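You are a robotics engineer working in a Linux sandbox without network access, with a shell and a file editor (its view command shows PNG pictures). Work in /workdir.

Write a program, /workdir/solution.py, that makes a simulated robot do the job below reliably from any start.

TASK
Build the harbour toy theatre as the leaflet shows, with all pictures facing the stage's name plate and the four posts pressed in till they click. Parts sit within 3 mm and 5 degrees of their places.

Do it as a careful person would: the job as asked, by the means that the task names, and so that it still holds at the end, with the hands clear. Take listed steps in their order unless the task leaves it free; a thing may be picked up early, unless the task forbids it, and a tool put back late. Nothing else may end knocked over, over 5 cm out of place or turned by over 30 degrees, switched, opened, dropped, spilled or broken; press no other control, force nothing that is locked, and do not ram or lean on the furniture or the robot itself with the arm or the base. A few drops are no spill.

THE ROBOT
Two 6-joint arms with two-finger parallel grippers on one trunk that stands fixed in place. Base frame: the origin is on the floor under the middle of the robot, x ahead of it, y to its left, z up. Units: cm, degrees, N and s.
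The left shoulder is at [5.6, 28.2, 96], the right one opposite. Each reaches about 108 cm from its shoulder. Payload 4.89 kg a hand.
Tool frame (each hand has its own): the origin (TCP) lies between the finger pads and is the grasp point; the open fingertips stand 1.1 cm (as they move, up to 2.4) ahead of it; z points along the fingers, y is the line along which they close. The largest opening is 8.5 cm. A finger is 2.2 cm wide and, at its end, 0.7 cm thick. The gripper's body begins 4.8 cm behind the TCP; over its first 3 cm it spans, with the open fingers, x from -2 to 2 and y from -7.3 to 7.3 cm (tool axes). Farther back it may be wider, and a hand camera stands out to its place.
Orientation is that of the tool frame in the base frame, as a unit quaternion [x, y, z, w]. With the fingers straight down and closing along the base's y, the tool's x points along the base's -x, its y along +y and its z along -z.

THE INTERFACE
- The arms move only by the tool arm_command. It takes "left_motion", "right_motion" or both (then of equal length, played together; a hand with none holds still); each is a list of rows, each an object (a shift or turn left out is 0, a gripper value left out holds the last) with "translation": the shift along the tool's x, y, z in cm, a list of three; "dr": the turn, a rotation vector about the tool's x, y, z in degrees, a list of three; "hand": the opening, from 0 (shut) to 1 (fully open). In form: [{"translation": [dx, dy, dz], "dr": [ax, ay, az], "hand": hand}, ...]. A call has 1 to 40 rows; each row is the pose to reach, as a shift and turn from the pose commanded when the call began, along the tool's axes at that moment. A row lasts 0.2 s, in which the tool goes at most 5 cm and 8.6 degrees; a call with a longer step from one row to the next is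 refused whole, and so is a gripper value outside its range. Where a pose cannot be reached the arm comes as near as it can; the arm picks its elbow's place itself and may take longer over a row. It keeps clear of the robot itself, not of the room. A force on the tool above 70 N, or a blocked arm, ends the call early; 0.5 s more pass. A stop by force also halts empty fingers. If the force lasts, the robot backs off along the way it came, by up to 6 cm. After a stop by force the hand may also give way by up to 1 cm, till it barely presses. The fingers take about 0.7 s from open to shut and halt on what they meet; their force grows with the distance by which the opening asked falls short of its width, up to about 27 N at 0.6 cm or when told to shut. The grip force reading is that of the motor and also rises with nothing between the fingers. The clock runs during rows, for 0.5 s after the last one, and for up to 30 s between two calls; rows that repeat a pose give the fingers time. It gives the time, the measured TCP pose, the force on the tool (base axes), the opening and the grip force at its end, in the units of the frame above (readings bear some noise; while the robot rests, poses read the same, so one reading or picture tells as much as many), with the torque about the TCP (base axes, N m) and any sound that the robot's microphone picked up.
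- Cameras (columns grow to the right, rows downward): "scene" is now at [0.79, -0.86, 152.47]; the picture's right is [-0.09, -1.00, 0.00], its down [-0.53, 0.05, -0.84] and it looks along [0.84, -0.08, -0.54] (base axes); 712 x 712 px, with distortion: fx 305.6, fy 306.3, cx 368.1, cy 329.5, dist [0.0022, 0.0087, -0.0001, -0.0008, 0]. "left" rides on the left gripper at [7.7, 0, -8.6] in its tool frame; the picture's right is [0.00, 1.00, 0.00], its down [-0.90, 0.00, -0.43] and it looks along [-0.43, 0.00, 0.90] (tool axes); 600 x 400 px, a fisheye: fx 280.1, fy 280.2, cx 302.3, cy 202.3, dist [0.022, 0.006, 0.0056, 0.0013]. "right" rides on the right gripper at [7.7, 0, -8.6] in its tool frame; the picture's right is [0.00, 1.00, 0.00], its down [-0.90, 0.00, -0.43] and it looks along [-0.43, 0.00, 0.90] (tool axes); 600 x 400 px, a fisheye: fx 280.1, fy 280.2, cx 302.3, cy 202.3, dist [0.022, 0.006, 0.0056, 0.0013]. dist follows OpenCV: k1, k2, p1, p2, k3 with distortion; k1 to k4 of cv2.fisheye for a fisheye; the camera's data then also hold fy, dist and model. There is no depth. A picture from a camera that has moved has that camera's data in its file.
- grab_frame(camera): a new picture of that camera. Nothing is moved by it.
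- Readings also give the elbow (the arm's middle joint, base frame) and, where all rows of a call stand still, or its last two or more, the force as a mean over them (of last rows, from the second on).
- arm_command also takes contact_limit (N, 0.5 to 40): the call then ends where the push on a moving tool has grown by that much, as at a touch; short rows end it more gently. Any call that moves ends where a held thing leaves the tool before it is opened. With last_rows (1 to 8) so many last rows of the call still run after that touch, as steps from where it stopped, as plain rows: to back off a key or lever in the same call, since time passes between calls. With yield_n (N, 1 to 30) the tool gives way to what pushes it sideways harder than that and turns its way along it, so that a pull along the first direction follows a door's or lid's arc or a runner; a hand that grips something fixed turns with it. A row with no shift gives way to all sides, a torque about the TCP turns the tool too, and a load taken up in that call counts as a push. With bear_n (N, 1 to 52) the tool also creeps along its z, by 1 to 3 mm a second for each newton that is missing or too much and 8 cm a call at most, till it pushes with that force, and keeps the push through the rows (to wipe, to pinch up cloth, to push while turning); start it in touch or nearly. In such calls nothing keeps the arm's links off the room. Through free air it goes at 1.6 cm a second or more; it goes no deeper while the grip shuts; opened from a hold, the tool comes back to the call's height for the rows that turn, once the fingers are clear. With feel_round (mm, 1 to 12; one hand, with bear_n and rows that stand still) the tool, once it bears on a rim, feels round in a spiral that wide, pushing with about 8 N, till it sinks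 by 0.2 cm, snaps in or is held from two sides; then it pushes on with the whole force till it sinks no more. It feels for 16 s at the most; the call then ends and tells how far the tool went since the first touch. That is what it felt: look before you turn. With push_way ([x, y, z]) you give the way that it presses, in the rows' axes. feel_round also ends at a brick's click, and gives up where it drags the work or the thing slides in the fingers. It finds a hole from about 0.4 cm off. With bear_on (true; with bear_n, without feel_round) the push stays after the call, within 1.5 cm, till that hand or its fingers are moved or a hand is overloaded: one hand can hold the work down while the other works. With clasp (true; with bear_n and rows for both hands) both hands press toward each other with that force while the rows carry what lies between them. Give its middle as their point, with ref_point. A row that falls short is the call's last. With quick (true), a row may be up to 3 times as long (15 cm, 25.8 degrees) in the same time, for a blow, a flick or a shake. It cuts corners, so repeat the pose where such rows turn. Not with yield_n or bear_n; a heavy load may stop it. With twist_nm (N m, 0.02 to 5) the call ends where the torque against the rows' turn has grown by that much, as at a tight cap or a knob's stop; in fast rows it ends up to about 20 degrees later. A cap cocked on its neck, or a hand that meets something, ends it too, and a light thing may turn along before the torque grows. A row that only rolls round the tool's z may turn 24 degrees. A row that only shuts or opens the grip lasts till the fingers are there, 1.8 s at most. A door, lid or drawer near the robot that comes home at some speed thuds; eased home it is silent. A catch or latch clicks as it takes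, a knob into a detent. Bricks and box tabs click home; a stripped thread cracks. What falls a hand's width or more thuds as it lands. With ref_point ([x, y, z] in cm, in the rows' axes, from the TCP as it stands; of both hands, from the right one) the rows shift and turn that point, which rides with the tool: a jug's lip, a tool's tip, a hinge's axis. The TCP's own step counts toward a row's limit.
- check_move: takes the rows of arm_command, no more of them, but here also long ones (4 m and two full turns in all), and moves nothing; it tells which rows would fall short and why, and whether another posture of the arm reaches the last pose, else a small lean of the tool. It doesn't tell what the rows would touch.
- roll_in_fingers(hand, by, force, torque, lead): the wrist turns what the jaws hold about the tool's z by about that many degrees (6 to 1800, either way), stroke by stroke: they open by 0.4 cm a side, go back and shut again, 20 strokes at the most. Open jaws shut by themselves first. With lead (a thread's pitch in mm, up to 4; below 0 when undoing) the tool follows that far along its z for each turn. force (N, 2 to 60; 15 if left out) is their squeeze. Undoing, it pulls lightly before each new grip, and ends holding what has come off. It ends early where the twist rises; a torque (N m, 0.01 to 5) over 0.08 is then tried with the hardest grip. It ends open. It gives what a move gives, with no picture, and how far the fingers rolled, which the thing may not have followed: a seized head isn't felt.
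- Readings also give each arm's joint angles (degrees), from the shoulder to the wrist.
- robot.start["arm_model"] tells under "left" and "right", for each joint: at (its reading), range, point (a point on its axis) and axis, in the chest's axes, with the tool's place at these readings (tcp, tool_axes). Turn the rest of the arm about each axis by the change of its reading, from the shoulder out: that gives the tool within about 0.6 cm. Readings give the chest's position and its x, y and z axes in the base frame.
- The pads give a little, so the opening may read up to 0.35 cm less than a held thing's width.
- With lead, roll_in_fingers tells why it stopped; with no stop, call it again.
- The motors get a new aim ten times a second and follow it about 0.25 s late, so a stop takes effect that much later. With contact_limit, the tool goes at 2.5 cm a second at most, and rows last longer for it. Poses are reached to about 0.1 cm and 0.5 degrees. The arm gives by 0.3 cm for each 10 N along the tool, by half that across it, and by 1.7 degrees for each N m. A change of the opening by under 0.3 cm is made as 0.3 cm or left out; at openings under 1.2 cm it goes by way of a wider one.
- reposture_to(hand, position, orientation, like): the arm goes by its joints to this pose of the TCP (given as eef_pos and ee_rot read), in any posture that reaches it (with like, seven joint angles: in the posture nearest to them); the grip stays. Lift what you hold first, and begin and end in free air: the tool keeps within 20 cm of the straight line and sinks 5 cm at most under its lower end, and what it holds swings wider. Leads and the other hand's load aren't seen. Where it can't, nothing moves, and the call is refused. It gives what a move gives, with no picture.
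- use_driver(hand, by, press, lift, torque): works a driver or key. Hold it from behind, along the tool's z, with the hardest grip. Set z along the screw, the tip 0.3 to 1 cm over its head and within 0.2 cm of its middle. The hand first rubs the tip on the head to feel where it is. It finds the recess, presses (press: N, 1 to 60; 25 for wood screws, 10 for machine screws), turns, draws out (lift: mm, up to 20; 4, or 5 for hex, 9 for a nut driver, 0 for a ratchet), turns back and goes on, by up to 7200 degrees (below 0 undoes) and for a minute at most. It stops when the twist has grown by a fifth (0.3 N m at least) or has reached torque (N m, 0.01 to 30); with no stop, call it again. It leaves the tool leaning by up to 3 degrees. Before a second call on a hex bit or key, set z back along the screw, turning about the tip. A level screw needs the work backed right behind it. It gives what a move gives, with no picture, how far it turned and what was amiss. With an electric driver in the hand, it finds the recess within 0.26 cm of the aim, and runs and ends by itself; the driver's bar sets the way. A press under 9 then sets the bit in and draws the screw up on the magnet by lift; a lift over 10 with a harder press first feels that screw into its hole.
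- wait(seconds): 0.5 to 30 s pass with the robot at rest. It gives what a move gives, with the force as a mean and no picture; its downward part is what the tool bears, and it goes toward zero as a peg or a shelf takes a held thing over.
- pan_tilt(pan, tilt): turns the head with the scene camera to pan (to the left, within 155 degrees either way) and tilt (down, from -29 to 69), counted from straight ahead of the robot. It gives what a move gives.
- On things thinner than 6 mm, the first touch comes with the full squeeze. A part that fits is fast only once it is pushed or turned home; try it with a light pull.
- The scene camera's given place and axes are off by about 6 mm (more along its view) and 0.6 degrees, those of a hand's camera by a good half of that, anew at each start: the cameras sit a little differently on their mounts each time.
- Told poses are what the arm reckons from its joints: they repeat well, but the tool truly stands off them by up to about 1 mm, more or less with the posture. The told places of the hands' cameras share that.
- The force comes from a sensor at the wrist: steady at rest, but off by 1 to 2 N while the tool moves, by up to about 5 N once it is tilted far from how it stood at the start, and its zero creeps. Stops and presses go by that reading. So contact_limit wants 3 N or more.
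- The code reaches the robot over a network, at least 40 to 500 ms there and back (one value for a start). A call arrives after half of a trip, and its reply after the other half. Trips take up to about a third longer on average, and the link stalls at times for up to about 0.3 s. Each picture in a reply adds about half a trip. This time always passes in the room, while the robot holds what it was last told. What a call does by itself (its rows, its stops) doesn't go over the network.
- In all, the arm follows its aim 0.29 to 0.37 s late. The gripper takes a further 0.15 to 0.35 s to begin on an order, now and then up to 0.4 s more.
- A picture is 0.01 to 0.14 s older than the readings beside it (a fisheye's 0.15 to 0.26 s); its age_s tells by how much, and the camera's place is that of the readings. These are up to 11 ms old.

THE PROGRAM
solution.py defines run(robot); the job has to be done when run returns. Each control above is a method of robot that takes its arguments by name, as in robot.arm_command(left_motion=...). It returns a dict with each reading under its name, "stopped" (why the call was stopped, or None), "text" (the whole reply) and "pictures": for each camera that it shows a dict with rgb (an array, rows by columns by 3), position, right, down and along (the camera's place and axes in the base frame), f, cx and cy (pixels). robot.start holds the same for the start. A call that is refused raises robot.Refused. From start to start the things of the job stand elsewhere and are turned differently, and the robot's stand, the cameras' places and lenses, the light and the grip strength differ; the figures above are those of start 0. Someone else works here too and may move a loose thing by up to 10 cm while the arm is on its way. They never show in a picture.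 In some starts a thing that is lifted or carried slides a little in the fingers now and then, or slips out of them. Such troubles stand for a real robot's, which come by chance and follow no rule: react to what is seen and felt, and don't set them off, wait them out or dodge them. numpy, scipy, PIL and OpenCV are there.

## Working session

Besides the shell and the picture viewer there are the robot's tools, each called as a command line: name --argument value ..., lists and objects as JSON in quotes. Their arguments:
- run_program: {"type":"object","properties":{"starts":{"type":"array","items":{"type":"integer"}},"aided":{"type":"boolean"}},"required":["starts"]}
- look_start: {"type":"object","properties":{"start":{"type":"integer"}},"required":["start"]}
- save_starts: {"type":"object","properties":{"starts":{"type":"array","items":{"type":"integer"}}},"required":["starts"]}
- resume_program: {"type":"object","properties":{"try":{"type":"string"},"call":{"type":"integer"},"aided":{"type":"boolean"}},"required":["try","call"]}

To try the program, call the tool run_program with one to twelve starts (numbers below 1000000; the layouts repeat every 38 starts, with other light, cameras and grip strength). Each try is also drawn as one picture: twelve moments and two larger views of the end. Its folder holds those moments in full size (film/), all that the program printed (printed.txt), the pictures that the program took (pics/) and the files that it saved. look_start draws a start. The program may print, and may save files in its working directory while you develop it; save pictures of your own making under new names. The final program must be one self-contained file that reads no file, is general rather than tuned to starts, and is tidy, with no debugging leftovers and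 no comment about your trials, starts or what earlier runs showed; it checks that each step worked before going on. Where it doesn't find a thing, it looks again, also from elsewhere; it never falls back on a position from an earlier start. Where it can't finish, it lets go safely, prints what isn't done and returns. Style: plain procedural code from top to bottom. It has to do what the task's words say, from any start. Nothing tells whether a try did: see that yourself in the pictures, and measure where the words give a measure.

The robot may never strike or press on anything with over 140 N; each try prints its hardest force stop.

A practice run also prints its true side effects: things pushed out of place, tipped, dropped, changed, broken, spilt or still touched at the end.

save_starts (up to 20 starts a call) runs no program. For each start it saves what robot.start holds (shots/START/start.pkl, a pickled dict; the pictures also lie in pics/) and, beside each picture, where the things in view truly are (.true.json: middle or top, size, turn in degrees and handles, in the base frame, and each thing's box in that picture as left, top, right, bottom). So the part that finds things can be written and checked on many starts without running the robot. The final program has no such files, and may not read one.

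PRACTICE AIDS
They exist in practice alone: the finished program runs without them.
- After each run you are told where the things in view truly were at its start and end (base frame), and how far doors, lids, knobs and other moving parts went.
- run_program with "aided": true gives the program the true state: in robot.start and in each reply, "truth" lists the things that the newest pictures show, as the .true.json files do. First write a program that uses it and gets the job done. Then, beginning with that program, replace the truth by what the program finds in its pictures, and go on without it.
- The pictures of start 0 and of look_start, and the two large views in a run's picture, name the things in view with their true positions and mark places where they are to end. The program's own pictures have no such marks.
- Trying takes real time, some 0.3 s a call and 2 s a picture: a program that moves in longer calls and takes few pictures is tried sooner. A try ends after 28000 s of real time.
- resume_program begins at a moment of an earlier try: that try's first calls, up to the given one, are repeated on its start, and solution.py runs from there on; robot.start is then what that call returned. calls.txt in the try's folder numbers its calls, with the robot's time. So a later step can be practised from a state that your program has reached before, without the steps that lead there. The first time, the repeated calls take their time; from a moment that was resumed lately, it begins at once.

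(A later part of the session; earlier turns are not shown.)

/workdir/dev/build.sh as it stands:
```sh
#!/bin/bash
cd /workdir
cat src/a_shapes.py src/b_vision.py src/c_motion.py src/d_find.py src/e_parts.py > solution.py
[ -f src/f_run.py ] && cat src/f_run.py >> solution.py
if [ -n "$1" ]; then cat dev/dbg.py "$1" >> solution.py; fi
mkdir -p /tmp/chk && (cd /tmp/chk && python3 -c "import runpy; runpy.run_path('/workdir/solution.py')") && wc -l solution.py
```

```bash
cd /workdir; cat src/d_find.py
```

```text
# ---------------------------------------------------------------- finding things

ON_TABLE = (1.0, 1.0, 0.15, 0.15, 0.15, 3.0)
FALLEN = (1.0, 1.0, 1.0, 8.0, 8.0, 8.0)
OTHER_ARM = (0.15, 0.15, 0.15, 0.1, 0.1, 0.1)
LENS_SPREAD = np.array([0.35, 0.35, 0.35, 0.35, 0.35, 0.35, 0.6, 1.5, 1.5, 1.0])
CALIBRATION_WAYS = ((-85, 0, 0, 10), (-85, -20, 0, 25), (-60, 25, 0, 5), (0, 0, 30, 15), (0, 25, 0, 15),
                    (0, 0, -30, 15), (60, 25, 0, 5), (85, -20, 0, 25), (85, 0, 0, 10))

FLATS = {
    "low wave": wave_faces(wavy(3.85, 0.55, 1.45, 5.6), (22, 100, 90), (0.35, 1.15, 1.95), (60, 120, 108)),
    "sailing boat": boat_faces(),
    "high wave": wave_faces(wavy(5.55, 0.6, 0.75, 7.0, 0.085), (25, 50, 125), (0.4, 1.2, 2.0, 2.8), (60, 80, 140)),
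    "harbour houses": houses_faces(),
    "lighthouse hill": lighthouse_faces(),
    "night sky": flat_faces([(-8.5, 15.6), (8.5, 15.6)], (42, 33, 80), [(disc(4.25, 13.2, 1.3), (185, 165, 70))]),
}
PINCH_POINTS = {"low wave": (-4.2, 0, 2.6), "sailing boat": (-2.6, 0, 8.4), "high wave": (3.5, 0, 2.6),
                "harbour houses": (2.0, 0, 5.8), "lighthouse hill": (-5.7, 0, 11.3), "night sky": (0, 0, 11.2)}
PACKING = ["high wave", "low wave", "harbour houses", "sailing boat", "lighthouse hill", "night sky"]


def named(name):
    return next(thing for thing in scene if thing["name"] == name)


def with_load(thing):
    return [thing] + load_of(thing)


def usual_hand(part):
    return "left" if part["kind"] == "flat" else "right"


def nearer_hand(point):
    return "left" if point[1] > 0 else "right"


def upright(where, z):
    return pose(*where[:2, 3], z, bearing(where[:, 0]))


def refit(views, group, spread, span, step, drifts=None):
    """Fits a group from its known pose and from a search's best guess; keeps the better fit and rates it (0 to 1)."""
    start, fits = group[0]["pose"], []
    for searching, reaches in ((False, (3, 2.5, 2)), (False, (6, 4, 2.5, 2)), (True, (6, 4, 2.5, 2))):
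        copies = [dict(view) for view in views]
        put(group[0], start)
        if searching:
            search(copies, group, span, step)
        share = align(copies, [group], [spread], drifts, reaches=reaches)[0]
        fits.append(((share + resemblance(copies, group)) / 2 - 0.01 * len(fits), group[0]["pose"], copies))
    rating, best, copies = best_of(fits)
    put(group[0], best)
    views[:] = copies
    return rating


def add_part(name, kind, faces, where, on, pinch, width):
    """Enters a part; it is held from above, with the fingertips at the pinch point."""
    grip = raised(fingers_down(pinch, 0), fingertips(width))
    add_thing(name, faces, on["pose"] @ where, on, kind=kind, usual=grip, thickness=width, base=on, views=[])


def lay_out_kit():
    """Enters the kit's things in the scene, at first guesses of their places."""
    add_thing("stage", stage_faces(), pose(82, -2, TABLE_Z + STAGE_HEIGHT), z=TABLE_Z + STAGE_HEIGHT)
    holder = add_thing("holder", holder_faces(), pose(86, 25, TABLE_Z, -90), z=TABLE_Z)
    for slot, name in enumerate(PACKING):
        add_part(name, "flat", FLATS[name], pose(0, 3.5 * (slot - 2.5), 0.6), holder, PINCH_POINTS[name], 0.4)
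    tray = add_thing("tray", tray_faces(), pose(86, -33, TABLE_Z, -90), z=TABLE_Z)
    for n in range(4):
        add_part(f"post {n + 1}", "post", post_faces(), pose(6 * n - 9, -10, 0.4), tray, (0, 0, 11.9), 1.6)
    for n in range(2):
        where = pose(4 * n - 2, 5 * n - 4.6, 0.4)
        add_part(f"rail {n + 1}", "bar", bar_faces(15, HOLE_Y, NAVY), where, tray, (0, 0, 0), 2.0)
    add_part("plain beam", "bar", bar_faces(25, HOLE_X, WOOD), pose(0, 5.4, 0.4), tray, (0, 0, 0), 2.0)
    add_part("sunburst beam", "bar", sunburst_faces(), pose(0, 10.4, 0.4), tray, (0, -0.65, 1.3), 0.4)


def viewpoint(side, point, distance, yaw=0.0, lean=0.0, roll=0.0, ahead=12.0):
    """A clear pose within reach from which a hand's camera sees a point, leaning and standing off more if need be."""
    yaw, z = yaw + bearing(from_shoulder(side, point)), clear_z()
    for more, farther in itertools.product(range(0, 40, 2), range(20)):
        tool = aimed(point, yaw, distance + farther, lean + more, roll, ahead)
        if tool[2, 3] > z and spare_reach(side, tool) > 0.5:
            return tool
    raise Trouble(f"the {side} hand can't look at {point.round()}")


def survey(thing):
    """Finds the stage, holder or tray on the table with the head's camera, trying it alone at several turns."""
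    for side in SIDES:
        park(side)
    note(robot.pan_tilt(pan=0, tilt=42))
    view, start, fits = {**look("scene"), "only": with_load(thing)}, thing["pose"], []
    for yaw in (0, 45, 90, 135) if thing["name"] == "stage" else (-25, 0, 25):
        put(thing, start @ pose(yaw=yaw))
        search([view], view["only"], (26, 26, 0, 0, 0, 22), 2.0)
        fits.append((search([view], view["only"], (2, 2, 0, 0, 0, 8), 1.5), thing["pose"]))
    put(thing, best_of(fits)[1])


def sight(views, base, drifts=None):
    """Finds the stage, holder or tray anew, in case it was moved; tells whether it showed well."""
    known = base["pose"]
    put(base, upright(known, base["z"]))
    group = [thing for thing in with_load(base) if base["name"] != "stage" or thing.get("kind") != "flat"]
    if refit(views, group, ON_TABLE, (12, 12, 0, 0, 0, 25), 1.2, drifts) > 0.4:
        return True
    put(base, known)
    return False


def overlook(side, base):
    """Looks down on the stage, holder or tray; where it doesn't show, from other places and after a new survey."""
    for number, (yaw, distance) in enumerate(((0, 32), (40, 40), (0, 36), (-40, 40))):
        if number == 2:
            survey(base)
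        travel(side, viewpoint(side, base["pose"][:3, 3], distance, yaw, 8), 8.5)
        view = look(side)
        if sight([view], base):
            return view
    raise Trouble(f"the {base['name']} isn't to be found")


def spot_part(view, part):
    """Finds what a part stands in, and the part, in a view from above; tells whether they showed well."""
    if part["on"] is not None and not sight([view], part["on"]):
        return False
    known, relit_view = part["pose"], {**view, "relit": True}
    if part["on"] is None:
        seen = refit(part["views"] + [relit_view], [part], np.array(FALLEN) / 4, (1, 1, 1, 0, 0, 0), 0.5) > 0.4
        settle(part)
    elif part["kind"] == "bar":
        seen = refit([relit_view], [part], (1, 1, 0.05, 0.1, 0.1, 3), (10, 3.5, 0, 0, 0, 25), 0.7) > 0.42
    else:
        seen = True
        if part["kind"] == "post":
            align([view], [[part]], [(0.1, 0.05, 0.03, 0.7, 0.7, 0.2)], reaches=(4, 2.5, 2))
    if not seen:
        put(part, known)
    return seen


def look_over(part):
    """Views of the whole way from a part's holder or tray to the stage, from a hand above it and from the head."""
    side = usual_hand(part)
    if "lookout" not in part:
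        part["lookout"] = viewpoint(side, (part["base"]["pose"] + named("stage")["pose"])[:3, 3] / 2, 42, ahead=20)
    park(OTHER[side])
    travel(side, part["lookout"], 8.5)
    return [look(side), look("scene")]


def look_round(point):
    """Three close views of a point from different sides, with the nearer hand."""
    side = nearer_hand(point)
    park(OTHER[side])
    views = []
    for lean, roll in ((5, -25), (28, 0), (5, 25)):
        travel(side, viewpoint(side, point, 28, 0, lean, roll, 5), 8.5)
        views.append({**look(side), "relit": True})
    return views


def changes_since(part):
    """What has changed on the table, in both lookout views, since before the part was taken."""
    after = look_over(part)
    for base in (named("stage"), part["base"]):
        sight(after[:1], base)
    return [changes(before, without(view, part), part) for before, view in zip(part["before"], after)]


def best_fit(part, pair, guesses):
    """Fits the part to its close views from each guess, then turned over; gives the best merit, rating and pose."""
    def fit_from(guess):
        put(part, guess)
        rating = (refit(part["views"], [part], FALLEN, (3, 3, 2, 0, 0, 0), 0.7) + presence(part["views"], part)) / 2
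        return rating + overlap(pair, part, part["pose"][None])[0] / 2, rating, part["pose"]

    fits, middle = [fit_from(guess) for guess in guesses], pose(*middle_of(part))
    fits += [fit_from(turned) for turned in best_of(fits)[2] @ middle @ FLIPS @ np.linalg.inv(middle)]
    return best_of(fits)


def obstacles(part, radius=30.0):
    """Points on the other things near a part."""
    points = np.concatenate([carried(thing["pose"], surface(thing)) for thing in scene if thing is not part])
    return points[np.linalg.norm(points[:, :2] - carried(part["pose"], middle_of(part))[:2], axis=1) < radius]


def settle(part):
    """Chooses among a found part's like poses, and takes the measuring error out if it rests level."""
    where, middle = part["pose"], pose(*middle_of(part))
    if part["kind"] == "post":
        where = where @ pose(yaw=bearing(-where[1] if where[2, 2] > 0.9 else where[2]))
    elif part["thickness"] == 2.0 and where[2, 2] < 0:
        where = where @ pose(z=BAR_HEIGHT, roll=180)
    up = where[2, :3]
    square = np.eye(3)[np.abs(up).argmax()] * np.sign(up)
    levelled = where @ middle @ offsets(np.r_[0, 0, 0, np.degrees(np.cross(square, up))]) @ np.linalg.inv(middle)
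    put(part, levelled if distance_moved(part, where, levelled) < 0.4 else where)
    own, others = carried(part["pose"], surface(part)), obstacles(part)
    lowest = own[:, 2].min()
    beneath = (KDTree(own[:, :2]).query(others[:, :2])[0] < 0.4) & (others[:, 2] < lowest + 0.35)
    sunk = others[beneath, 2].max(initial=TABLE_Z) - lowest
    if sunk > -0.3:
        put(part, raised(part["pose"], sunk))


def find_again(part):
    """Finds a fallen or moved part by what has changed on the table and a close look; in doubt it looks elsewhere."""
    known, pair, places, fits = [part["pose"], part["origin"]], changes_since(part), [], []
    for attempt in range(4):
        guesses = np.r_[known, likely_poses(pair, part, places)] if attempt < 2 else np.array(known[attempt - 2:][:1])
        guesses = guesses[np.argsort(-overlap(pair, part, guesses))]
        middles = [carried(guess, middle_of(part)) for guess in guesses]
        new = [n for n, middle in enumerate(middles) if all(np.linalg.norm(middle - spot) > 8 for spot in places)]
        if not new:
            continue
        places.append(middles[new[0]])
        put(part, guesses[new[0]])
        part["views"] = look_round(places[-1])
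        if np.linalg.norm((places[-1] - part["base"]["pose"][:3, 3])[:2]) < 20:
            sight(list(part["views"]), part["base"])
        fits.append((*best_fit(part, pair, guesses), part["views"]))
        if fits[-1][1] > 0.55:
            break
    _, rating, best, part["views"] = best_of(fits)
    if rating < 0.42:
        put(part, known[0])
        raise Trouble(f"the {part['name']} isn't to be found")
    put(part, best)
    settle(part)
    if distance_moved(part, part["origin"], part["pose"]) < 0.7:
        part["on"] = part["base"]


# ---------------------------------------------------------------- bringing things within reach

def table_edge(view, y):
    """How far ahead the table begins, from where its colour ends in a view."""
    xs = np.arange(55, 30, -0.2)
    points = np.array([[(x, y + aside, TABLE_Z) for x in xs] for aside in range(-4, 5, 2)])
    strip = np.median(tones(sample(view["image"], project(view, points))), 0)
    return xs[2:-2][np.argmax(np.linalg.norm((strip[4:] - strip[:-4]) * (1, 3, 3), axis=1) > 0.2)]


def footprint(thing):
    """Points round a thing's outline on the table."""
    points = carried(thing["pose"], thing["points"])
    return points[points[:, 2] < points[:, 2].min() + 0.3][::3, :2]


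def gap_to(points, thing, shift=(0, 0)):
    """The least distance of points from a thing's outline on the table; below 0 where they lie inside it."""
    local = (points - shift - thing["pose"][:2, 3]) @ thing["pose"][:2, :2]
    beyond = np.abs(local) - thing["points"].max(0)[:2]
    return (np.linalg.norm(beyond.clip(0), axis=-1) + beyond.max(-1).clip(None, 0)).min()


def slide(base, spot, height, goal):
    """Presses the left hand's open fingers on a spot of the stage or holder, and slides its middle to the goal."""
    park("right")
    for _ in range(4):
        point = carried(base["pose"], spot)
        point[2] = TABLE_Z + height + fingertips(8.5)
        yaw = bearing(from_shoulder("left", point) if base["name"] == "stage" else base["pose"][:, 1])
        tool = within_reach("left", raised(fingers_down(point, yaw), 4), 1.5)
        travel("left", tool, 8.5)
        before = base["pose"]
        if sight([look("left")], base) and np.abs(between(before, base["pose"])[:2]).max() < 1.5:
            break
        overlook("left", base)
    glide("left", raised(tool, -6), contact_limit=8)
    touch = tool_of("left")
    shift = np.r_[goal - base["pose"][:2, 3], 0]
    pressed = raised(touch, -0.7)
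    count = int(np.linalg.norm(shift) / 1.5) + 2
    command("left", [pressed] + [pose(*shift * (n + 1) / count) @ pressed for n in range(count)])
    put(base, pose(*(tool_of("left") - touch)[:2, 3]) @ base["pose"])
    glide("left", raised(tool_of("left"), 5))
    overlook("left", base)


def work_spot(stage):
    """A place near the robot to which the stage can slide straight, clear of the holder and the tray."""
    holder, tray, outline = named("holder"), named("tray"), footprint(stage)
    spots = []
    for goal in itertools.product(np.arange(57.0, 68), np.arange(-14.0, 11)):
        shift = goal - stage["pose"][:2, 3]
        swept = outline + shift * np.linspace(0.15, 1, 10)[:, None, None]
        on_way = min(gap_to(swept, holder), gap_to(swept, tray))
        at_end = min(gap_to(outline + shift, holder, holder_pull()), gap_to(outline + shift, tray))
        spots.append((np.hypot(goal[0] - 64, goal[1] + 3) + 6 * max(1 - on_way, 0) + 4 * max(3 - at_end, 0), goal))
    return np.array(min(spots)[1])


def holder_pull():
    """How far the holder has to come toward the left shoulder for the hand to reach its last flat."""
    holder = named("holder")
    point = carried(holder["pose"], (0, 8.75, 18.5))
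    lack = 0.8 - spare_reach("left", fingers_down(point, 0))
    return max(lack, 0) * 1.05 * level(bearing(from_shoulder("left", point)) + 180)[:2]


def pull_holder():
    holder = named("holder")
    for _ in range(3):
        pull = holder_pull()
        if np.linalg.norm(pull) < 0.3:
            return
        slide(holder, (0, -4, 0), 1.9, holder["pose"][:2, 3] + pull + 0.7 * unit(pull))


def return_holder(home):
    holder = named("holder")
    for _ in range(3):
        if np.linalg.norm(home - holder["pose"][:2, 3]) < 1.5:
            return
        slide(holder, (0, 0, 0), 1.9, home)


def fetch_stage():
    stage = named("stage")
    for _ in range(3):
        goal = work_spot(stage)
        away = stage["pose"][:2, 3] - goal
        if np.linalg.norm(away) < 2.5:
            return
        toward = -unit(np.r_[away, 0]) @ stage["pose"][:3, :3]
        slide(stage, 2.0 * toward, STAGE_HEIGHT, goal)
    raise Trouble("the stage doesn't slide within reach")


def calibrate(side):
    """Fits the hand camera's mount and lens to views of the stage from several ways."""
    stage = named("stage")
    for _ in range(3):
        overlook(side, stage)
        views = []
        for yaw, lean, roll, ahead in CALIBRATION_WAYS:
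            middle, heading = stage["pose"][:3, 3], yaw - 20 * SIDES[side]
            tools = [aimed(middle, heading, distance, lean, roll, ahead) for distance in range(24, 60)]
            move(side, next(tool for tool in tools if tool[2, 3] > clear_z() - 1))
            views.append(look(side))
        if align(views, [[stage]], [ON_TABLE], None, LENS_SPREAD, (10, 8, 6, 4, 2.5, 2))[0] > 0.8:
            return park(side)
        lenses[side][:] = 0
    raise Trouble(f"the {side} camera doesn't calibrate")


def calibrate_head():
    """Fits the head camera's mount and lens to the things that the hands have measured."""
    stage, view = named("stage"), look("scene")
    known = stage["pose"]
    search([view], [stage], (4, 4, 0, 0, 0, 0), 0.8)
    lenses["scene"][:3] += (known - stage["pose"])[:3, 3] @ view["told"][:3, :3]
    put(stage, known)
    groups = [with_load(named(name)) for name in ("stage", "holder", "tray")]
    align([view], groups, np.zeros((3, 6)), None, 2 * LENS_SPREAD, (4, 3, 2.5, 2))


def plate_contrast(view, stage):
    """By how much the middle of the stage's front is paler than the bare wood at its ends."""
    def yellowness(xs):
        points = carried(stage["pose"], [(x, -7.5, z) for x in xs for z in (-0.5, -0.65, -0.8)])
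        return np.median(tones(sample(view["image"], project(view, points)[None])[0])[:, 2])

    ends, middle = np.arange(6.2, 8.2, 0.2), np.arange(0, 5.3, 0.2)
    return np.mean([yellowness(sign * ends) - yellowness(sign * middle) for sign in (-1, 1)])


def find_name_plate():
    """Looks closely at the stage's near side, and turns its model so that the name plate is in front."""
    stage = named("stage")
    for _ in range(3):
        if stage["pose"][0, 1] < 0:
            put(stage, stage["pose"] @ pose(yaw=180))
        outward = np.clip(wrapped(bearing(-stage["pose"][:, 1]), 180), 115, 245)
        side, expected = "left" if outward < 180 else "right", stage["pose"]
        tool = fingers_down((0, 0, 0), outward - 180, 22)
        tool[:3, 3] = carried(expected, (0, -7.5, 10.5)) + 13 * level(outward) - tool[:3, :3] @ CAMERA_IN_TOOL
        park(OTHER[side])
        travel(side, tool, 8.5)
        view = look(side)
        if sight([view], stage) and distance_moved(stage, expected, stage["pose"]) < 3:
            if plate_contrast(view, stage) < 0.15:
                put(stage, stage["pose"] @ pose(yaw=180))
            return park(side)
        overlook(side, stage)
    raise Trouble("the name plate isn't to be seen")
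```

```bash
cd /workdir; sed -n 1,330p src/e_parts.py
```

```text
# ---------------------------------------------------------------- choosing a grip

def room(tool, points, opening, width, margin=0.0, between_fingers=False):
    """How much farther the gripper can come along its z before it meets any of the points."""
    x, y, z = ((points - tool[:3, 3]) @ tool[:3, :3]).T
    tip, aside, beyond = fingertips(width), np.abs(x) - margin, np.abs(y) - opening / 2 - margin
    finger = (beyond > -0.15) | (not between_fingers)
    zones = [finger & (aside < 1.25) & (beyond < 0.8), finger & (aside < 2.0) & (np.abs(y) < 7.4 + margin),
             np.hypot(x, y) < 4.2 + margin, np.hypot(x - 7, y) < 3.5 + margin, np.hypot(x, y) < 7]
    return (z - np.select(zones, [tip, tip - 3.3 - 0.72 * (beyond - 1.6).clip(0), -4.6, -7, -20], -99)).min()


def table_room(tool, opening, width):
    """The same for the table."""
    tip, half = fingertips(width), opening / 2
    corners = [(x * a, y * b, c) for a, b, c in ((1.1, half + 0.7, tip), (2, half + 3.4, tip - 4.7), (2, 7.3, -4.8))
               for x in (-1, 1) for y in (-1, 1)]
    return (carried(tool, corners + [(9.5, 0, -7.5)])[:, 2].min() - TABLE_Z) / -tool[2, 2]


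def pinches(part):
    """Grips from above across a part's thin axes, with the fingertips just at it, and their widths."""
    for roll, pitch in itertools.product((0,) if part["kind"] == "post" else (0, 90), range(0, 360, 15)):
        frame = pose(roll=roll) @ pose(pitch=pitch)
        local = surface(part) @ frame[:3, :3]
        if (part["pose"] @ frame)[2, 2] > -0.62:
            continue
        for x in np.arange(local[:, 0].min() + 1.0, local[:, 0].max() - 0.9, 0.8):
            band = local[np.abs(local[:, 0] - x) < 1.15]
            band = band[band[:, 2] < band[:, 2].min() + 3.0]
            low, high = band[:, 1].min(), band[:, 1].max()
            sides = [band[(np.abs(band[:, 1] - y) < 0.1 + 0.03 * (high - low)) & (np.abs(band[:, 0] - x) < 0.5), 2]
                     for y in (low, high)]
            if high - low < 7.8 and all(len(side) for side in sides):
                grip = frame @ pose(x, (low + high) / 2, max(side.min() for side in sides) - fingertips(high - low))
                yield from ((grip @ pose(yaw=yaw), high - low) for yaw in (0, 180))


def seat_for(side, part, grip):
    """The wrist's turn at the stage with this grip, and the one of the part's like seats that suits it."""
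    turns = [abs(wrist_turn(side, named("stage")["pose"] @ seat @ grip)) for seat in part["seats"]]
    best = 0 if part["kind"] == "post" and turns[0] < 155 else np.argmin(turns)
    return turns[best], part["seats"][best]


def usual_grips(side, part):
    """The grips with which this hand can place the part, the easiest first."""
    ways = [(seat_for(side, part, grip)[0], grip) for grip in (part["usual"], part["usual"] @ pose(yaw=180))]
    return [grip for turn, grip in sorted(ways, key=lambda way: way[0]) if turn < 158]


def free_spot(side):
    return np.array([59.0, named("stage")["pose"][1, 3] + 27 * SIDES[side], TABLE_Z + 30])


def handover(side, part, grip, width):
    """The other hand's grip and the part's pose for passing it on, with the hands meeting like a V; or None."""
    giver, ways = carried(grip, surface(shape(gripper_faces(width + 1), 1.0))), []
    for other in usual_grips(OTHER[side], part):
        half = np.arccos(np.clip(grip[:3, 2] @ other[:3, 2], -1, 1)) / 2
        if 20 < np.degrees(half) < 62 and room(other, giver, part["thickness"] + 2.4, part["thickness"], 0.2) > 0.3:
            downs = [(0, -SIDES[hand] * np.sin(half), -np.cos(half)) for hand in (side, OTHER[side])]
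            turn = Rotation.align_vectors(downs, [grip[:3, 2], other[:3, 2]])[0].as_rotvec(degrees=True)
            for yaw in (0, -20, 20):
                where = pose(*free_spot(side), yaw) @ offsets(np.r_[0, 0, 0, turn]) @ pose(*-grip[:3, 3])
                strain = max(abs(wrist_turn(side, where @ grip)), abs(wrist_turn(OTHER[side], where @ other)), 130)
                ways += [(strain + abs(yaw) / 2, other, where)] * int(strain < 155)
    return min(ways, key=lambda way: way[0])[1:] if ways else None


def choose_grasp(part, random):
    """The best way to take a part as it lies: the hand, the grip, its width and the opening; None if there is none."""
    others, own, plans = obstacles(part), carried(part["pose"], surface(part)), []
    deep = min(part["points"][np.abs(part["points"][:, 0] - part["usual"][0, 3]) < 1.2, 2].max()
               - carried(part["usual"], (0, 0, fingertips(part["thickness"])))[2], 6)
    usual = [(backed(part["usual"] @ pose(yaw=yaw), deep), part["thickness"]) for yaw in (0, 180)]
    for number, (grip, width) in enumerate(usual + list(pinches(part))):
        tool, most = part["pose"] @ grip, deep if number < 2 else 3.0
        for opening in (min(width + 1.4, 8.5), width + 0.6) if tool[2, 2] < -0.62 else ():
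            depth = min(most, table_room(tool, opening, width), room(tool, others, opening, width),
                        room(tool, own, opening, width, 0, True))
            if depth > (0.6 * min(most, 3) if number < 2 else 0.25 if part["kind"] == "flat" and width > 1 else 0.6):
                lever = np.linalg.norm((middle_of(part) - grip[:3, 3]) @ grip[:3, :2])
                merit = min(depth, 2) - lever / 5 - width / 6 - 3 * tool[2, 2] + 0.7 * (opening - width)
                plans.append((merit + 10 * (number < 2) + random(), number < 2, backed(grip, -depth), width, opening))
                break
    last_resort = None
    for _, is_usual, grip, width, opening in sorted(plans, key=lambda plan: -plan[0]):
        tool = part["pose"] @ grip
        for side in sorted(SIDES, key=lambda side: -SIDES[side] * tool[1, 3]):
            if abs(wrist_turn(side, tool)) < 150 and spare_reach(side, tool) > (-6 if is_usual and deep > 2 else 0.3):
                if seat_for(side, part, grip)[0] < 158 if is_usual else handover(side, part, grip, width):
                    return side, grip, width, opening
                last_resort = last_resort or (side, grip, width, opening)
    return last_resort


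# ---------------------------------------------------------------- taking parts

EDGE_HEADING = 60.0
SLIDES = offsets([(x, 0, z, 0, turn, 0) for x in np.arange(-2, 2.1, 0.25) for z in np.arange(-1.4, 3.7, 0.2)
                  for turn in np.arange(-12, 12.1, 1.5)])


def check_hold(side, part):
    if abs(readings[side + "_width"] - part["width"]) > 0.25 + 0.05 * part["width"]:
        raise Trouble(f"the {part['name']} isn't in the fingers")


def standoff(part, grip):
    """How far back from a grip the fingertips are just clear of the part."""
    x, _, z = carried(np.linalg.inv(grip), surface(part)).T
    return fingertips(0) - z[np.abs(x) < 1.5].min()


def close_on(side, part, grip, width):
    """Shuts the fingers on a part, and notes how they hold it."""
    grip = backed(grip, -between(part["pose"] @ grip, tool_of(side))[2])
    advance = fingertips(width) - fingertips(readings[side + "_width"]) if readings["stopped"] else 0
    command(side, [backed(tool_of(side), advance)] * 6, 0)
    part.update(width=width, grip=backed(grip, advance), seen=False)
    check_hold(side, part)
    part["on"] = hands[side]
    put(part, tool_of(side) @ np.linalg.inv(part["grip"]))


def take(side, part, grip, width, opening):
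    """Grips a part after looks from above, from close by and, in doubt, from above again; tells if it was in place."""
    over, in_holder, tool = standoff(part, grip), part["on"] is named("holder"), part["pose"] @ grip
    far = np.clip((tool[2, 3] - clear_z() - 1) / tool[2, 2], over + 1.2, 28)
    park(OTHER[side])
    travel(side, backed(tool, far), 3.0 if in_holder else opening)
    for number, distance in enumerate((far, over + 1.2, far)):
        before = part["pose"]
        if number:
            move(side, backed(before @ grip, distance), contact_limit=10)
        seen = spot_part(look(side), part)
        if np.linalg.norm(between(before @ grip, part["pose"] @ grip) / (1, 1, 1, 6, 6, 6)) > 1.0:
            return False
        if seen and number:
            break
    else:
        raise Trouble("it isn't where it was seen")
    tool = within_reach(side, part["pose"] @ grip, 0.3)
    move(side, backed(tool, over + 0.8), contact_limit=10)
    if in_holder:
        move(side, backed(tool, over - 0.8), contact_limit=8)
        set_opening(side, opening)
    glide(side, backed(tool, -0.8 * (over < 1.3)), contact_limit=5 if over < 1.3 else 8)
    if between(tool_of(side), tool)[2] > 0.5:
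        raise Trouble(f"the fingers met something above the {part['name']}")
    close_on(side, part, grip, width)
    return True


def hindrance(part, shifts):
    """For each shift of a lying part, how much it would run into other things, and how much room it would end with."""
    own, others = carried(part["pose"], surface(part))[::3], obstacles(part, 45)
    walls = KDTree(np.r_[others[others[:, 2] > own[:, 2].min() + 0.25, :2], [(0, 0)]])
    for shift in shifts:
        gaps = walls.query(own[:, :2] + np.linspace(0, 1, 12)[:, None, None] * shift[:2], distance_upper_bound=2.5)[0]
        crowded = (gaps < 0.45).mean(1)
        yield 100 * (crowded.max() - crowded[0]) + 3 * crowded[-1] - min(gaps[-1].min(), 2.5)


def drag(side, part, tool, opening, motions):
    """Presses the fingertips on a part from a pose that just touches it, and takes it along by level motions."""
    park(OTHER[side])
    travel(side, backed(tool, 2), opening)
    glide(side, backed(tool, -1.2), contact_limit=5)
    touch = tool_of(side)
    if abs(between(tool, touch)[2]) > 0.5:
        raise Trouble(f"the fingers don't feel the {part['name']} where it was seen")
    for motion in motions:
        glide(side, motion @ touch, pace=0.4, bear_n=9)
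    put(part, motions[-1] @ part["pose"])
    glide(side, raised(tool_of(side), 5))


def nudge(part):
    """Draws a part that can't be gripped where it lies a little way toward free table."""
    own, others = carried(part["pose"], surface(part)), obstacles(part)
    middle = carried(part["pose"], middle_of(part))
    side = nearer_hand(middle)
    shifts = np.array([length * level(angle) for length in (1.5, 4, 8) for angle in range(0, 360, 20)])
    costs = list(hindrance(part, shifts)) + 0.1 * np.linalg.norm((middle + shifts - free_spot(side))[:, :2], axis=1)
    lengthways = part["pose"][:, 2 if part["kind"] == "post" else 0]
    yaws = [wrapped(bearing(lengthways) + turn, bearing(from_shoulder(side, middle)), 180) for turn in (0, 90)]
    for point, yaw in itertools.product(sorted(own[::5], key=lambda point: np.linalg.norm((point - middle)[:2])), yaws):
        tool = within_reach(side, raised(fingers_down(point, yaw), 10))
        tool = backed(tool, -room(tool, own, 0, 0))
        if room(tool, others, 0, 0) > 0.3:
            return drag(side, part, tool, 0, [pose(*shifts[costs.argmin()])])
    raise Trouble("it lies where the fingers can't get at it")


def take_at_edge(part):
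    """Takes a flat too wide to pinch by its faces, with the left hand held level; tells whether it did.

    Till a corner of it stands out over the table's near edge, it is only slid there; it turns best while it slides.
    """
    y = free_spot("left")[1] + 1
    spot = np.array([table_edge(part["before"][1], y) + 3, y, TABLE_Z + 0.2])
    middle = carried(part["pose"], middle_of(part))
    shift = (spot - middle) * (1, 1, 0)
    turn = wrapped(EDGE_HEADING - bearing(part["pose"][:, 0]), 0, 180)
    if abs(shift[0]) < 1.2 and abs(shift[1]) < 3 and abs(turn) < 10:
        corner = middle + 7.9 * level(EDGE_HEADING - turn + 135)
        tool = backed(pose(*corner, 171, 0, 90), fingertips(part["thickness"]))
        park("right")
        travel("left", backed(tool, 5.5), 3.0)
        move("left", tool, contact_limit=8)
        close_on("left", part, np.linalg.solve(part["pose"], tool), part["thickness"])
        move("left", raised(tool_of("left"), 20))
        return True
    if np.linalg.norm(shift) > 8 and (abs(part["pose"][2, 1]) < 0.998 or next(hindrance(part, [shift])) > 0.5):
        nudge(part)
    else:
        stops = (pose(*spot + (5, 0, 0), 0.6 * turn), pose(*spot, turn))
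        tool = raised(fingers_down(middle, -turn), 0.2 + fingertips(8.5))
        drag("left", part, tool, 8.5, [stop @ pose(*-middle[:2], -spot[2]) for stop in stops])
    return False


def floor_along(part, start, end):
    """The height at which a held part clears everything near its straight way between two points."""
    points, way = obstacles(part, 200), (end - start)[:2]
    along = ((points[:, :2] - start[:2]) @ way / max(way @ way, 1e-6)).clip(0, 1)
    size = np.linalg.norm(part["points"] - part["grip"][:3, 3], axis=1).max()
    near = np.linalg.norm(points[:, :2] - start[:2] - along[:, None] * way, axis=1) < size + 1
    return points[near, 2].max(initial=TABLE_Z) + CLEARANCE


def rise(side, part, floor):
    """Raises the held part till it is no lower than that."""
    for _ in range(2):
        if heights([part]).min() < floor - 0.5:
            move(side, raised(tool_of(side), floor - heights([part]).min()))
    check_hold(side, part)


def lift(side, part, source):
    """Draws the held part out of where it stood; a flat leaves the holder over the low flats in front of it."""
    move(side, backed(tool_of(side), 2.0), pace=0.4)
    check_hold(side, part)
    if source is named("holder"):
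        ahead = [other for other in load_of(source) if between(part["pose"], other["pose"])[1] < -1]
        rise(side, part, heights(ahead + [source]).max() + CLEARANCE)
        move(side, pose(*-12 * source["pose"][:3, 1]) @ tool_of(side))


def to_free_spot(side, part):
    spot = free_spot(side)
    rise(side, part, floor_along(part, tool_of(side)[:3, 3], spot))
    move(side, pose(*(spot - tool_of(side)[:3, 3])[:2], max(spot[2] - tool_of(side)[2, 3], 0)) @ tool_of(side))


def put_down(side, part):
    """Lays the held part on free table."""
    to_free_spot(side, part)
    lowest = min(heights([part]).min(), tool_of(side)[2, 3] - fingertips(0))
    move(side, raised(tool_of(side), TABLE_Z + CLEARANCE - lowest))
    glide(side, raised(tool_of(side), -CLEARANCE), contact_limit=4)
    set_opening(side, min(part["width"] + 1, 8.5))
    part["on"] = None
    move(side, backed(tool_of(side), standoff(part, part["grip"]) + 2))


def fit_in_hand(views, side, part, floor=TABLE_Z):
    """Fits the held part to the views, above a floor, and tells how far it may be off.

    It can only slide and turn between the pads, and is taken to have done so only where that fits clearly better.
    """
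    tool, axes = tool_of(side), np.abs(part["grip"][:3, 1]).round()
    squared, free = tool @ np.linalg.inv(part["grip"]), np.r_[1 - axes, axes]
    known, spread = squared @ offsets(between(squared, part["pose"]) * free), 0.03 + free * np.repeat((0.4, 3.0), 3)

    def fit_from(guess, reaches=(3, 2.5, 2)):
        put(part, guess)
        share = align(views, [[part]], [spread], reaches=reaches)[0]
        shaded = align([{**view, "relit": True} for view in views], [[part]], [np.zeros(6)], reaches=(2,))[0]
        unmoved, sunk = distance_moved(part, known, part["pose"]) < 0.6, heights([part]).min() < floor
        return (share + shaded + resemblance(views, [part])) / 3 + 0.05 * unmoved - sunk, part["pose"]

    fits = [fit_from(known), (0.4 * part["seen"], known)]
    if fits[0][0] < 0.77:
        put(part, known)
        guesses = edge_guesses(views, part, tool @ SLIDES @ np.linalg.solve(tool, known))
        search(views, [part], free * np.r_[2.5 + 2.5 * np.abs(part["grip"][:3, 2]), 24, 24, 24], 0.45)
        fits += [fit_from(part["pose"], (6, 4, 2.5, 2))] + [fit_from(guess) for guess in guesses]
    rating, best = best_of(fits)
    if rating < 0.36:
        put(part, known)
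        raise Trouble(f"the {part['name']} isn't to be seen in the fingers")
    put(part, best)
    part["seen"] = True
    return spread


def hand_over(side, part, grip, where):
    """Passes the held part to the other hand, which takes it with the given grip."""
    other, over, opening = OTHER[side], standoff(part, grip), part["width"] + 1.5
    to_free_spot(side, part)
    move(side, where @ part["grip"])
    travel(other, backed(part["pose"] @ grip, over + 12), part["thickness"] + 2.4)
    for distance in (6, 1.5):
        check_hold(side, part)
        fit_in_hand([look(side), look(other)], side, part)
        move(other, backed(part["pose"] @ grip, over + distance))
    fit_in_hand([look(side), look(other)], side, part)
    move(other, backed(part["pose"] @ grip, over + 0.8))
    move(other, part["pose"] @ grip, contact_limit=8)
    close_on(other, part, grip, part["thickness"])
    set_opening(side, min(opening, 8.5))
    move(side, backed(tool_of(side), 12))
    park(side)


def pick(part, random):
    """One go at picking a part up; tells the hand that has it, or None if it has only been moved or seen anew."""
    source = part["on"]
    if source is not None and part["kind"] != "bar":
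        side = usual_hand(part)
        grip = usual_grips(side, part)[0] if part["kind"] == "flat" else part["usual"]
        plan = side, grip, part["thickness"], 1.5 if part["kind"] == "flat" else 3.5
    else:
        plan = choose_grasp(part, random)
    if plan is not None:
        if not take(plan[0], part, *plan[1:]):
            return None
```

```bash
cd /workdir; sed -n 330,600p src/e_parts.py; cat src/f_run.py
```

```text
            return None
        lift(plan[0], part, source)
        return plan[0]
    if part["name"] != "night sky":
        nudge(part)
    elif take_at_edge(part):
        return "left"
    part["views"] = []
    return None


def fetch(part, random):
    """Gets a part into a hand with its usual grip, and tells which hand that is."""
    for _ in range(8):
        if part["on"] is None and not part["views"]:
            find_again(part)
        side = pick(part, random)
        if side is None:
            continue
        grip = part["grip"]
        if grip[2, 2] < -0.999 and abs(grip[0, 3] - part["usual"][0, 3]) < 1e-3 and seat_for(side, part, grip)[0] < 158:
            return side
        passing = handover(side, part, grip, part["width"])
        if passing:
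            hand_over(side, part, *passing)
            return OTHER[side]
        put_down(side, part)
        part["views"] = []
    raise Trouble("it can't be gripped")


# ---------------------------------------------------------------- placing parts

ATTEMPTS = 6


def watch(side, point, facing):
    """Holds a hand's camera beside a point, as squarely to the facing as its side of the table allows."""
    def squareness(angle):
        cosine = np.cos(np.radians(angle - facing))
        return abs(cosine) + 0.1 * cosine - 0.002 * abs(abs(angle) - 115)

    angle = max(SIDES[side] * np.arange(70, 146, 5), key=squareness)
    tool = fingers_down((0, 0, 0), angle - 180, 45)
    camera = np.r_[point[:2], max(clear_z() + 3, point[2] + 12)] + 30 * level(angle)
    tool[:3, 3] = camera - tool[:3, :3] @ CAMERA_IN_TOOL
    travel(side, tool, 8.5)


def measure(side, part):
    """Fits the stage and the held part to pictures from both hands."""
    check_hold(side, part)
    stage, views, drifts = named("stage"), [look(side), look(OTHER[side])], [np.zeros(6), OTHER_ARM]
    if not sight(views, stage, drifts):
        raise Trouble("the stage isn't where it was seen")
    spread = fit_in_hand(views, side, part, seat_of(part)[2, 3] - 0.7)
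    align(views, [[stage], [part]], [ON_TABLE, spread], drifts, reaches=(3, 2))


def seat_of(part):
    return named("stage")["pose"] @ part["seat"]


def tool_for(side, part, height):
    """The tool's pose that holds the part that high over its seat."""
    return raised(seat_of(part), height) @ np.linalg.solve(part["pose"], tool_of(side))


def off_seat(part):
    return between(seat_of(part), part["pose"])


def carry(side, part):
    """Brings the held part over its seat and the other hand's camera beside it, following the stage if it moved."""
    for _ in range(3):
        goal = seat_of(part)
        floor = floor_along(part, tool_of(side)[:3, 3], (goal @ part["grip"])[:3, 3])
        rise(side, part, floor)
        move(side, tool_for(side, part, floor - goal[2, 3]))
        lower = heights(with_load(named("stage"))).max() + CLEARANCE
        if lower < floor - 1:
            move(side, tool_for(side, part, lower - goal[2, 3]))
        watch(OTHER[side], (goal @ part["grip"])[:3, 3], bearing(-goal[:, 1]))
        measure(side, part)
        if distance_moved(part, at_height(seat_of(part), part["pose"][2, 3]), part["pose"]) < 1.5:
            return
        if distance_moved(part, goal, seat_of(part)) > 3:
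            park(OTHER[side])
    raise Trouble(f"the {part['name']} doesn't get over its place")


def upward_force(side):
    return readings[side + "_mean force"][2]


def start_in(side, part, idle):
    """Feeds the held part into the mouth of its seat, feeling about if it catches; tells whether it went in."""
    above = pose(*(seat_of(part) - part["pose"])[:2, 3]) @ tool_of(side)
    command(side, [raised(above, -drop) for drop in (0, 0.2, 0.4, 0.55, 0.7, 0.8, 0.8, 0.8, 0.8)])
    if np.linalg.norm(readings[side + "_mean force"] - idle) > 2.5:
        pressed, axes = tool_of(side), named("stage")["pose"][:3, :2]
        path = [0.3 * min(n / 8, 1) * axes @ level(45 * n)[:2] for n in range(1, 17)] + [np.zeros(3)] * 3
        command(side, [pose(*shift) @ pressed for shift in path])
    return upward_force(side) - idle[2] < 6


def ease(side):
    """Takes back the push that the arm's give still holds."""
    for _ in range(3):
        if upward_force(side) > 4:
            command(side, [raised(tool_of(side), GIVE * upward_force(side))] * 4)


def clicked():
    return any("snap" in sound or "click" in sound for sound in sounds)


def is_seated(part):
    miss, ends = off_seat(part), np.abs(part["points"][:, 0]).max()
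    return abs(miss[1]) < 0.3 and miss[2] + ends * np.radians(abs(miss[4])) < 0.6


def push_home(side, part):
    """Pushes the held part down into its seat; tells whether a post clicked, or another part is felt and seen in it."""
    move(side, tool_for(side, part, part["depth"] + 0.3))
    idle, is_post = np.array(readings[side + "_mean force"]), part["kind"] == "post"
    if not start_in(side, part, idle):
        return False
    glide(side, raised(tool_of(side), -off_seat(part)[2] - 0.2), pace=0.2)
    for _ in range(16 if is_post else 2):
        if not clicked() and upward_force(side) - idle[2] < (52 if is_post else 2):
            command(side, [raised(tool_of(side), -0.3 if is_post else -0.2)] * 5)
    landed = upward_force(side) - idle[2] >= 2
    ease(side)
    if is_post:
        return clicked()
    measure(side, part)
    return landed and is_seated(part)


def place(side, part):
    """Sets the held part into its seat and lets go once it is in; a flat is let go narrowly, to keep it upright."""
    sounds.clear()
    for _ in range(5):
        touched = glide(side, tool_for(side, part, part["depth"] + 0.8), contact_limit=8)["stopped"]
        measure(side, part)
        if not touched and push_home(side, part):
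            break
        glide(side, raised(tool_of(side), max(part["depth"] + 1.5 - off_seat(part)[2], 1.5)), pace=0.4)
        measure(side, part)
    else:
        raise Trouble(f"the {part['name']} doesn't go into its place")
    set_opening(side, part["width"] + 1.0)
    if part["kind"] == "flat":
        set_opening(side, part["width"] + 0.35)
    part["on"] = named("stage")
    put(part, seat_of(part))
    move(side, raised(tool_of(side), standoff(part, part["grip"]) + 2), pace=0.5)


def let_go():
    """Parks the empty hands, then lays down what is still held; a lost part is left to be found again."""
    for side in sorted(SIDES, key=lambda side: len(load_of(hands[side]))):
        for part in load_of(hands[side]):
            try:
                check_hold(side, part)
                put_down(side, part)
            except (Trouble, robot.Refused):
                put(part, pose(*part["pose"][:2, 3], TABLE_Z))
            part["on"], part["views"] = None, []
        if tool_of(side)[2, 3] < clear_z() - 0.5:
            set_opening(side, min(readings[side + "_width"] + 1, 8.5))
            glide(side, within_reach(side, backed(tool_of(side), 4)))
        park(side)


def regroup(part, doubtful):
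    """Frees the hands after a mishap, and checks that a part believed to be in its holder or tray still shows there."""
    let_go()
    part["views"] = []
    if part["on"] is not None and (doubtful or not spot_part(overlook(usual_hand(part), part["base"]), part)):
        part["on"] = None


def install(name, seats):
    """Takes a part and sets it into a seat; after a mishap it finds the part again and starts over."""
    part, stage, random = named(name), named("stage"), np.random.default_rng(0)
    part["seats"] = seats
    part["depth"] = POST_LENGTH - PEG_LENGTH - seats[0][2, 3] if part["kind"] == "bar" else PEG_LENGTH
    part["before"] = look_over(part)
    sight(part["before"][:1], stage)
    spot_part(part["before"][0], part)
    part["origin"] = part["pose"]
    for attempt in range(ATTEMPTS):
        try:
            if attempt:
                regroup(part, attempt > 2)
            side = fetch(part, lambda: 0.2 * attempt * random.normal())
            part["seat"] = seat_for(side, part, part["grip"])[1]
            carry(side, part)
            return place(side, part)
        except (Trouble, robot.Refused) as trouble:
            print(f"Trouble with the {name}: {trouble}.")
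            if part["on"] is stage:
                return let_go()
    raise Trouble(f"the {name} can't be set in its place")


def leans_of(flats):
    """By how many degrees each flat leans forward in its slot, as seen from above the stage's front."""
    stage, sky, leans = named("stage"), named("night sky"), []
    for _ in range(3):
        travel("left", backed(sky["pose"] @ pose(y=-17) @ usual_grips("left", sky)[0], 15), 8.5)
        views = [{**look("left"), "relit": True}]
        if sight(views, stage):
            break
        overlook("left", stage)
    for flat in flats:
        seat = flat["pose"]
        refit(views, [flat], (0.05, 0.03, 0.02, 2, 0.05, 0.05), (0, 0, 0, 3.5, 0, 0), 0.15)
        leans.append(np.clip(between(seat, flat["pose"])[3], -3, 3))
        put(flat, seat)
    return leans


def tilt_flat(flat, lean, goal):
    """Closes the fingers loosely round the top of a flat in its slot, and takes it from one lean to another."""
    grip = usual_grips("left", flat)[0]
    grip = backed(grip, standoff(flat, grip) - 1.2)
    start, end = (flat["pose"] @ pose(y=-(grip[2, 3] - 1.2) * np.radians(angle)) @ grip for angle in (lean, goal))
    travel("left", backed(start, 2.5), flat["thickness"] + 1.0)
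    if not glide("left", start, contact_limit=5)["stopped"]:
        set_opening("left", flat["thickness"] + 0.35)
        glide("left", end, pace=0.2)
    move("left", backed(tool_of("left"), 4), pace=0.5)


def straighten(names):
    """Stands those of the tall flats upright that lean; the last is tipped back if the one before it lacks room."""
    flats = [named(name) for name in names]
    park("right")
    for attempt in range(5):
        leans = leans_of(flats)
        if np.abs(leans).max() < 1.4:
            break
        if leans[-2] < -1.4 < leans[-1]:
            tilt_flat(flats[-1], leans[-1], -2.5)
            leans[-1] = -3
        for flat, lean in zip(flats, leans):
            if abs(lean) > 1.4:
                tilt_flat(flat, lean, -np.sign(lean) * (0.5 + 0.2 * attempt))
    else:
        print("A flat may still lean in its slot.")
    park("left")


# ---------------------------------------------------------------- the job

def prepare():
    """Finds the kit, brings the stage within reach, calibrates the cameras and finds the stage's front."""
    for name in ("holder", "tray", "stage"):
        survey(named(name))
    view = overlook("right", named("tray"))
    for part in load_of(named("tray")):
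        spot_part(view, part)
    park("right")
    overlook("left", named("holder"))
    overlook("left", named("stage"))
    fetch_stage()
    for side in SIDES:
        calibrate(side)
    find_name_plate()
    calibrate_head()


def set_flats():
    """Slots the flats in from front to back; the holder is drawn nearer where they are out of reach, and put back."""
    holder = named("holder")
    for slot, name in enumerate(FLATS):
        if name == "lighthouse hill":
            home = holder["pose"][:2, 3]
            pull_holder()
        install(name, [pose(0, (slot - 2.5) * SLOT_PITCH, -SLOT_DEPTH)])
    return_holder(home)


def set_posts():
    """Presses the posts in, the far ones first."""
    stage, tray = named("stage")["pose"], named("tray")["pose"]
    holes = sorted(itertools.product((-HOLE_X, HOLE_X), (-HOLE_Y, HOLE_Y)),
                   key=lambda hole: -np.linalg.norm(carried(stage, (*hole, 0)) - tray[:3, 3]))
    for n, (x, y) in enumerate(holes):
        install(f"post {n + 1}", [pose(x, y, -PEG_LENGTH, yaw + 180 * (x > 0)) for yaw in (0, 180)])


def set_roof():
    """Lays the rails on the posts and the beams on the rails, seeing to the flats before each beam covers them."""
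    for n, x in enumerate((-HOLE_X, HOLE_X)):
        install(f"rail {n + 1}", [pose(x, 0, POST_BODY, yaw) for yaw in (90, -90)])
    straighten(["sailing boat", "harbour houses", "lighthouse hill", "night sky"])
    install("sunburst beam", [pose(0, -HOLE_Y, POST_BODY + BAR_HEIGHT)])
    straighten(["lighthouse hill", "night sky"])
    install("plain beam", [pose(0, HOLE_Y, POST_BODY + BAR_HEIGHT, yaw) for yaw in (0, 180)])


def run(robot):
    connect(robot)
    lay_out_kit()
    try:
        prepare()
        set_flats()
        set_posts()
        set_roof()
    except Exception as trouble:
        print(f"Stopped: {trouble}.")
    try:
        let_go()
    except (Trouble, robot.Refused) as trouble:
        print(f"The hands aren't parked: {trouble}.")
    missing = [thing["name"] for thing in scene if "kind" in thing and thing["on"] is not named("stage")]
    print(f"Not set in place: {', '.join(missing)}." if missing else "The theatre is built.")
```

```bash
cd /workdir; dev/build.sh; awk 'length>120' solution.py | wc -l; grep -n "dbg\|DROPS\|open(" solution.py | head; diff <(cat src_045/*.py) <(cat src/*.py) && echo same
```

```text
1890 solution.py
0
same
```

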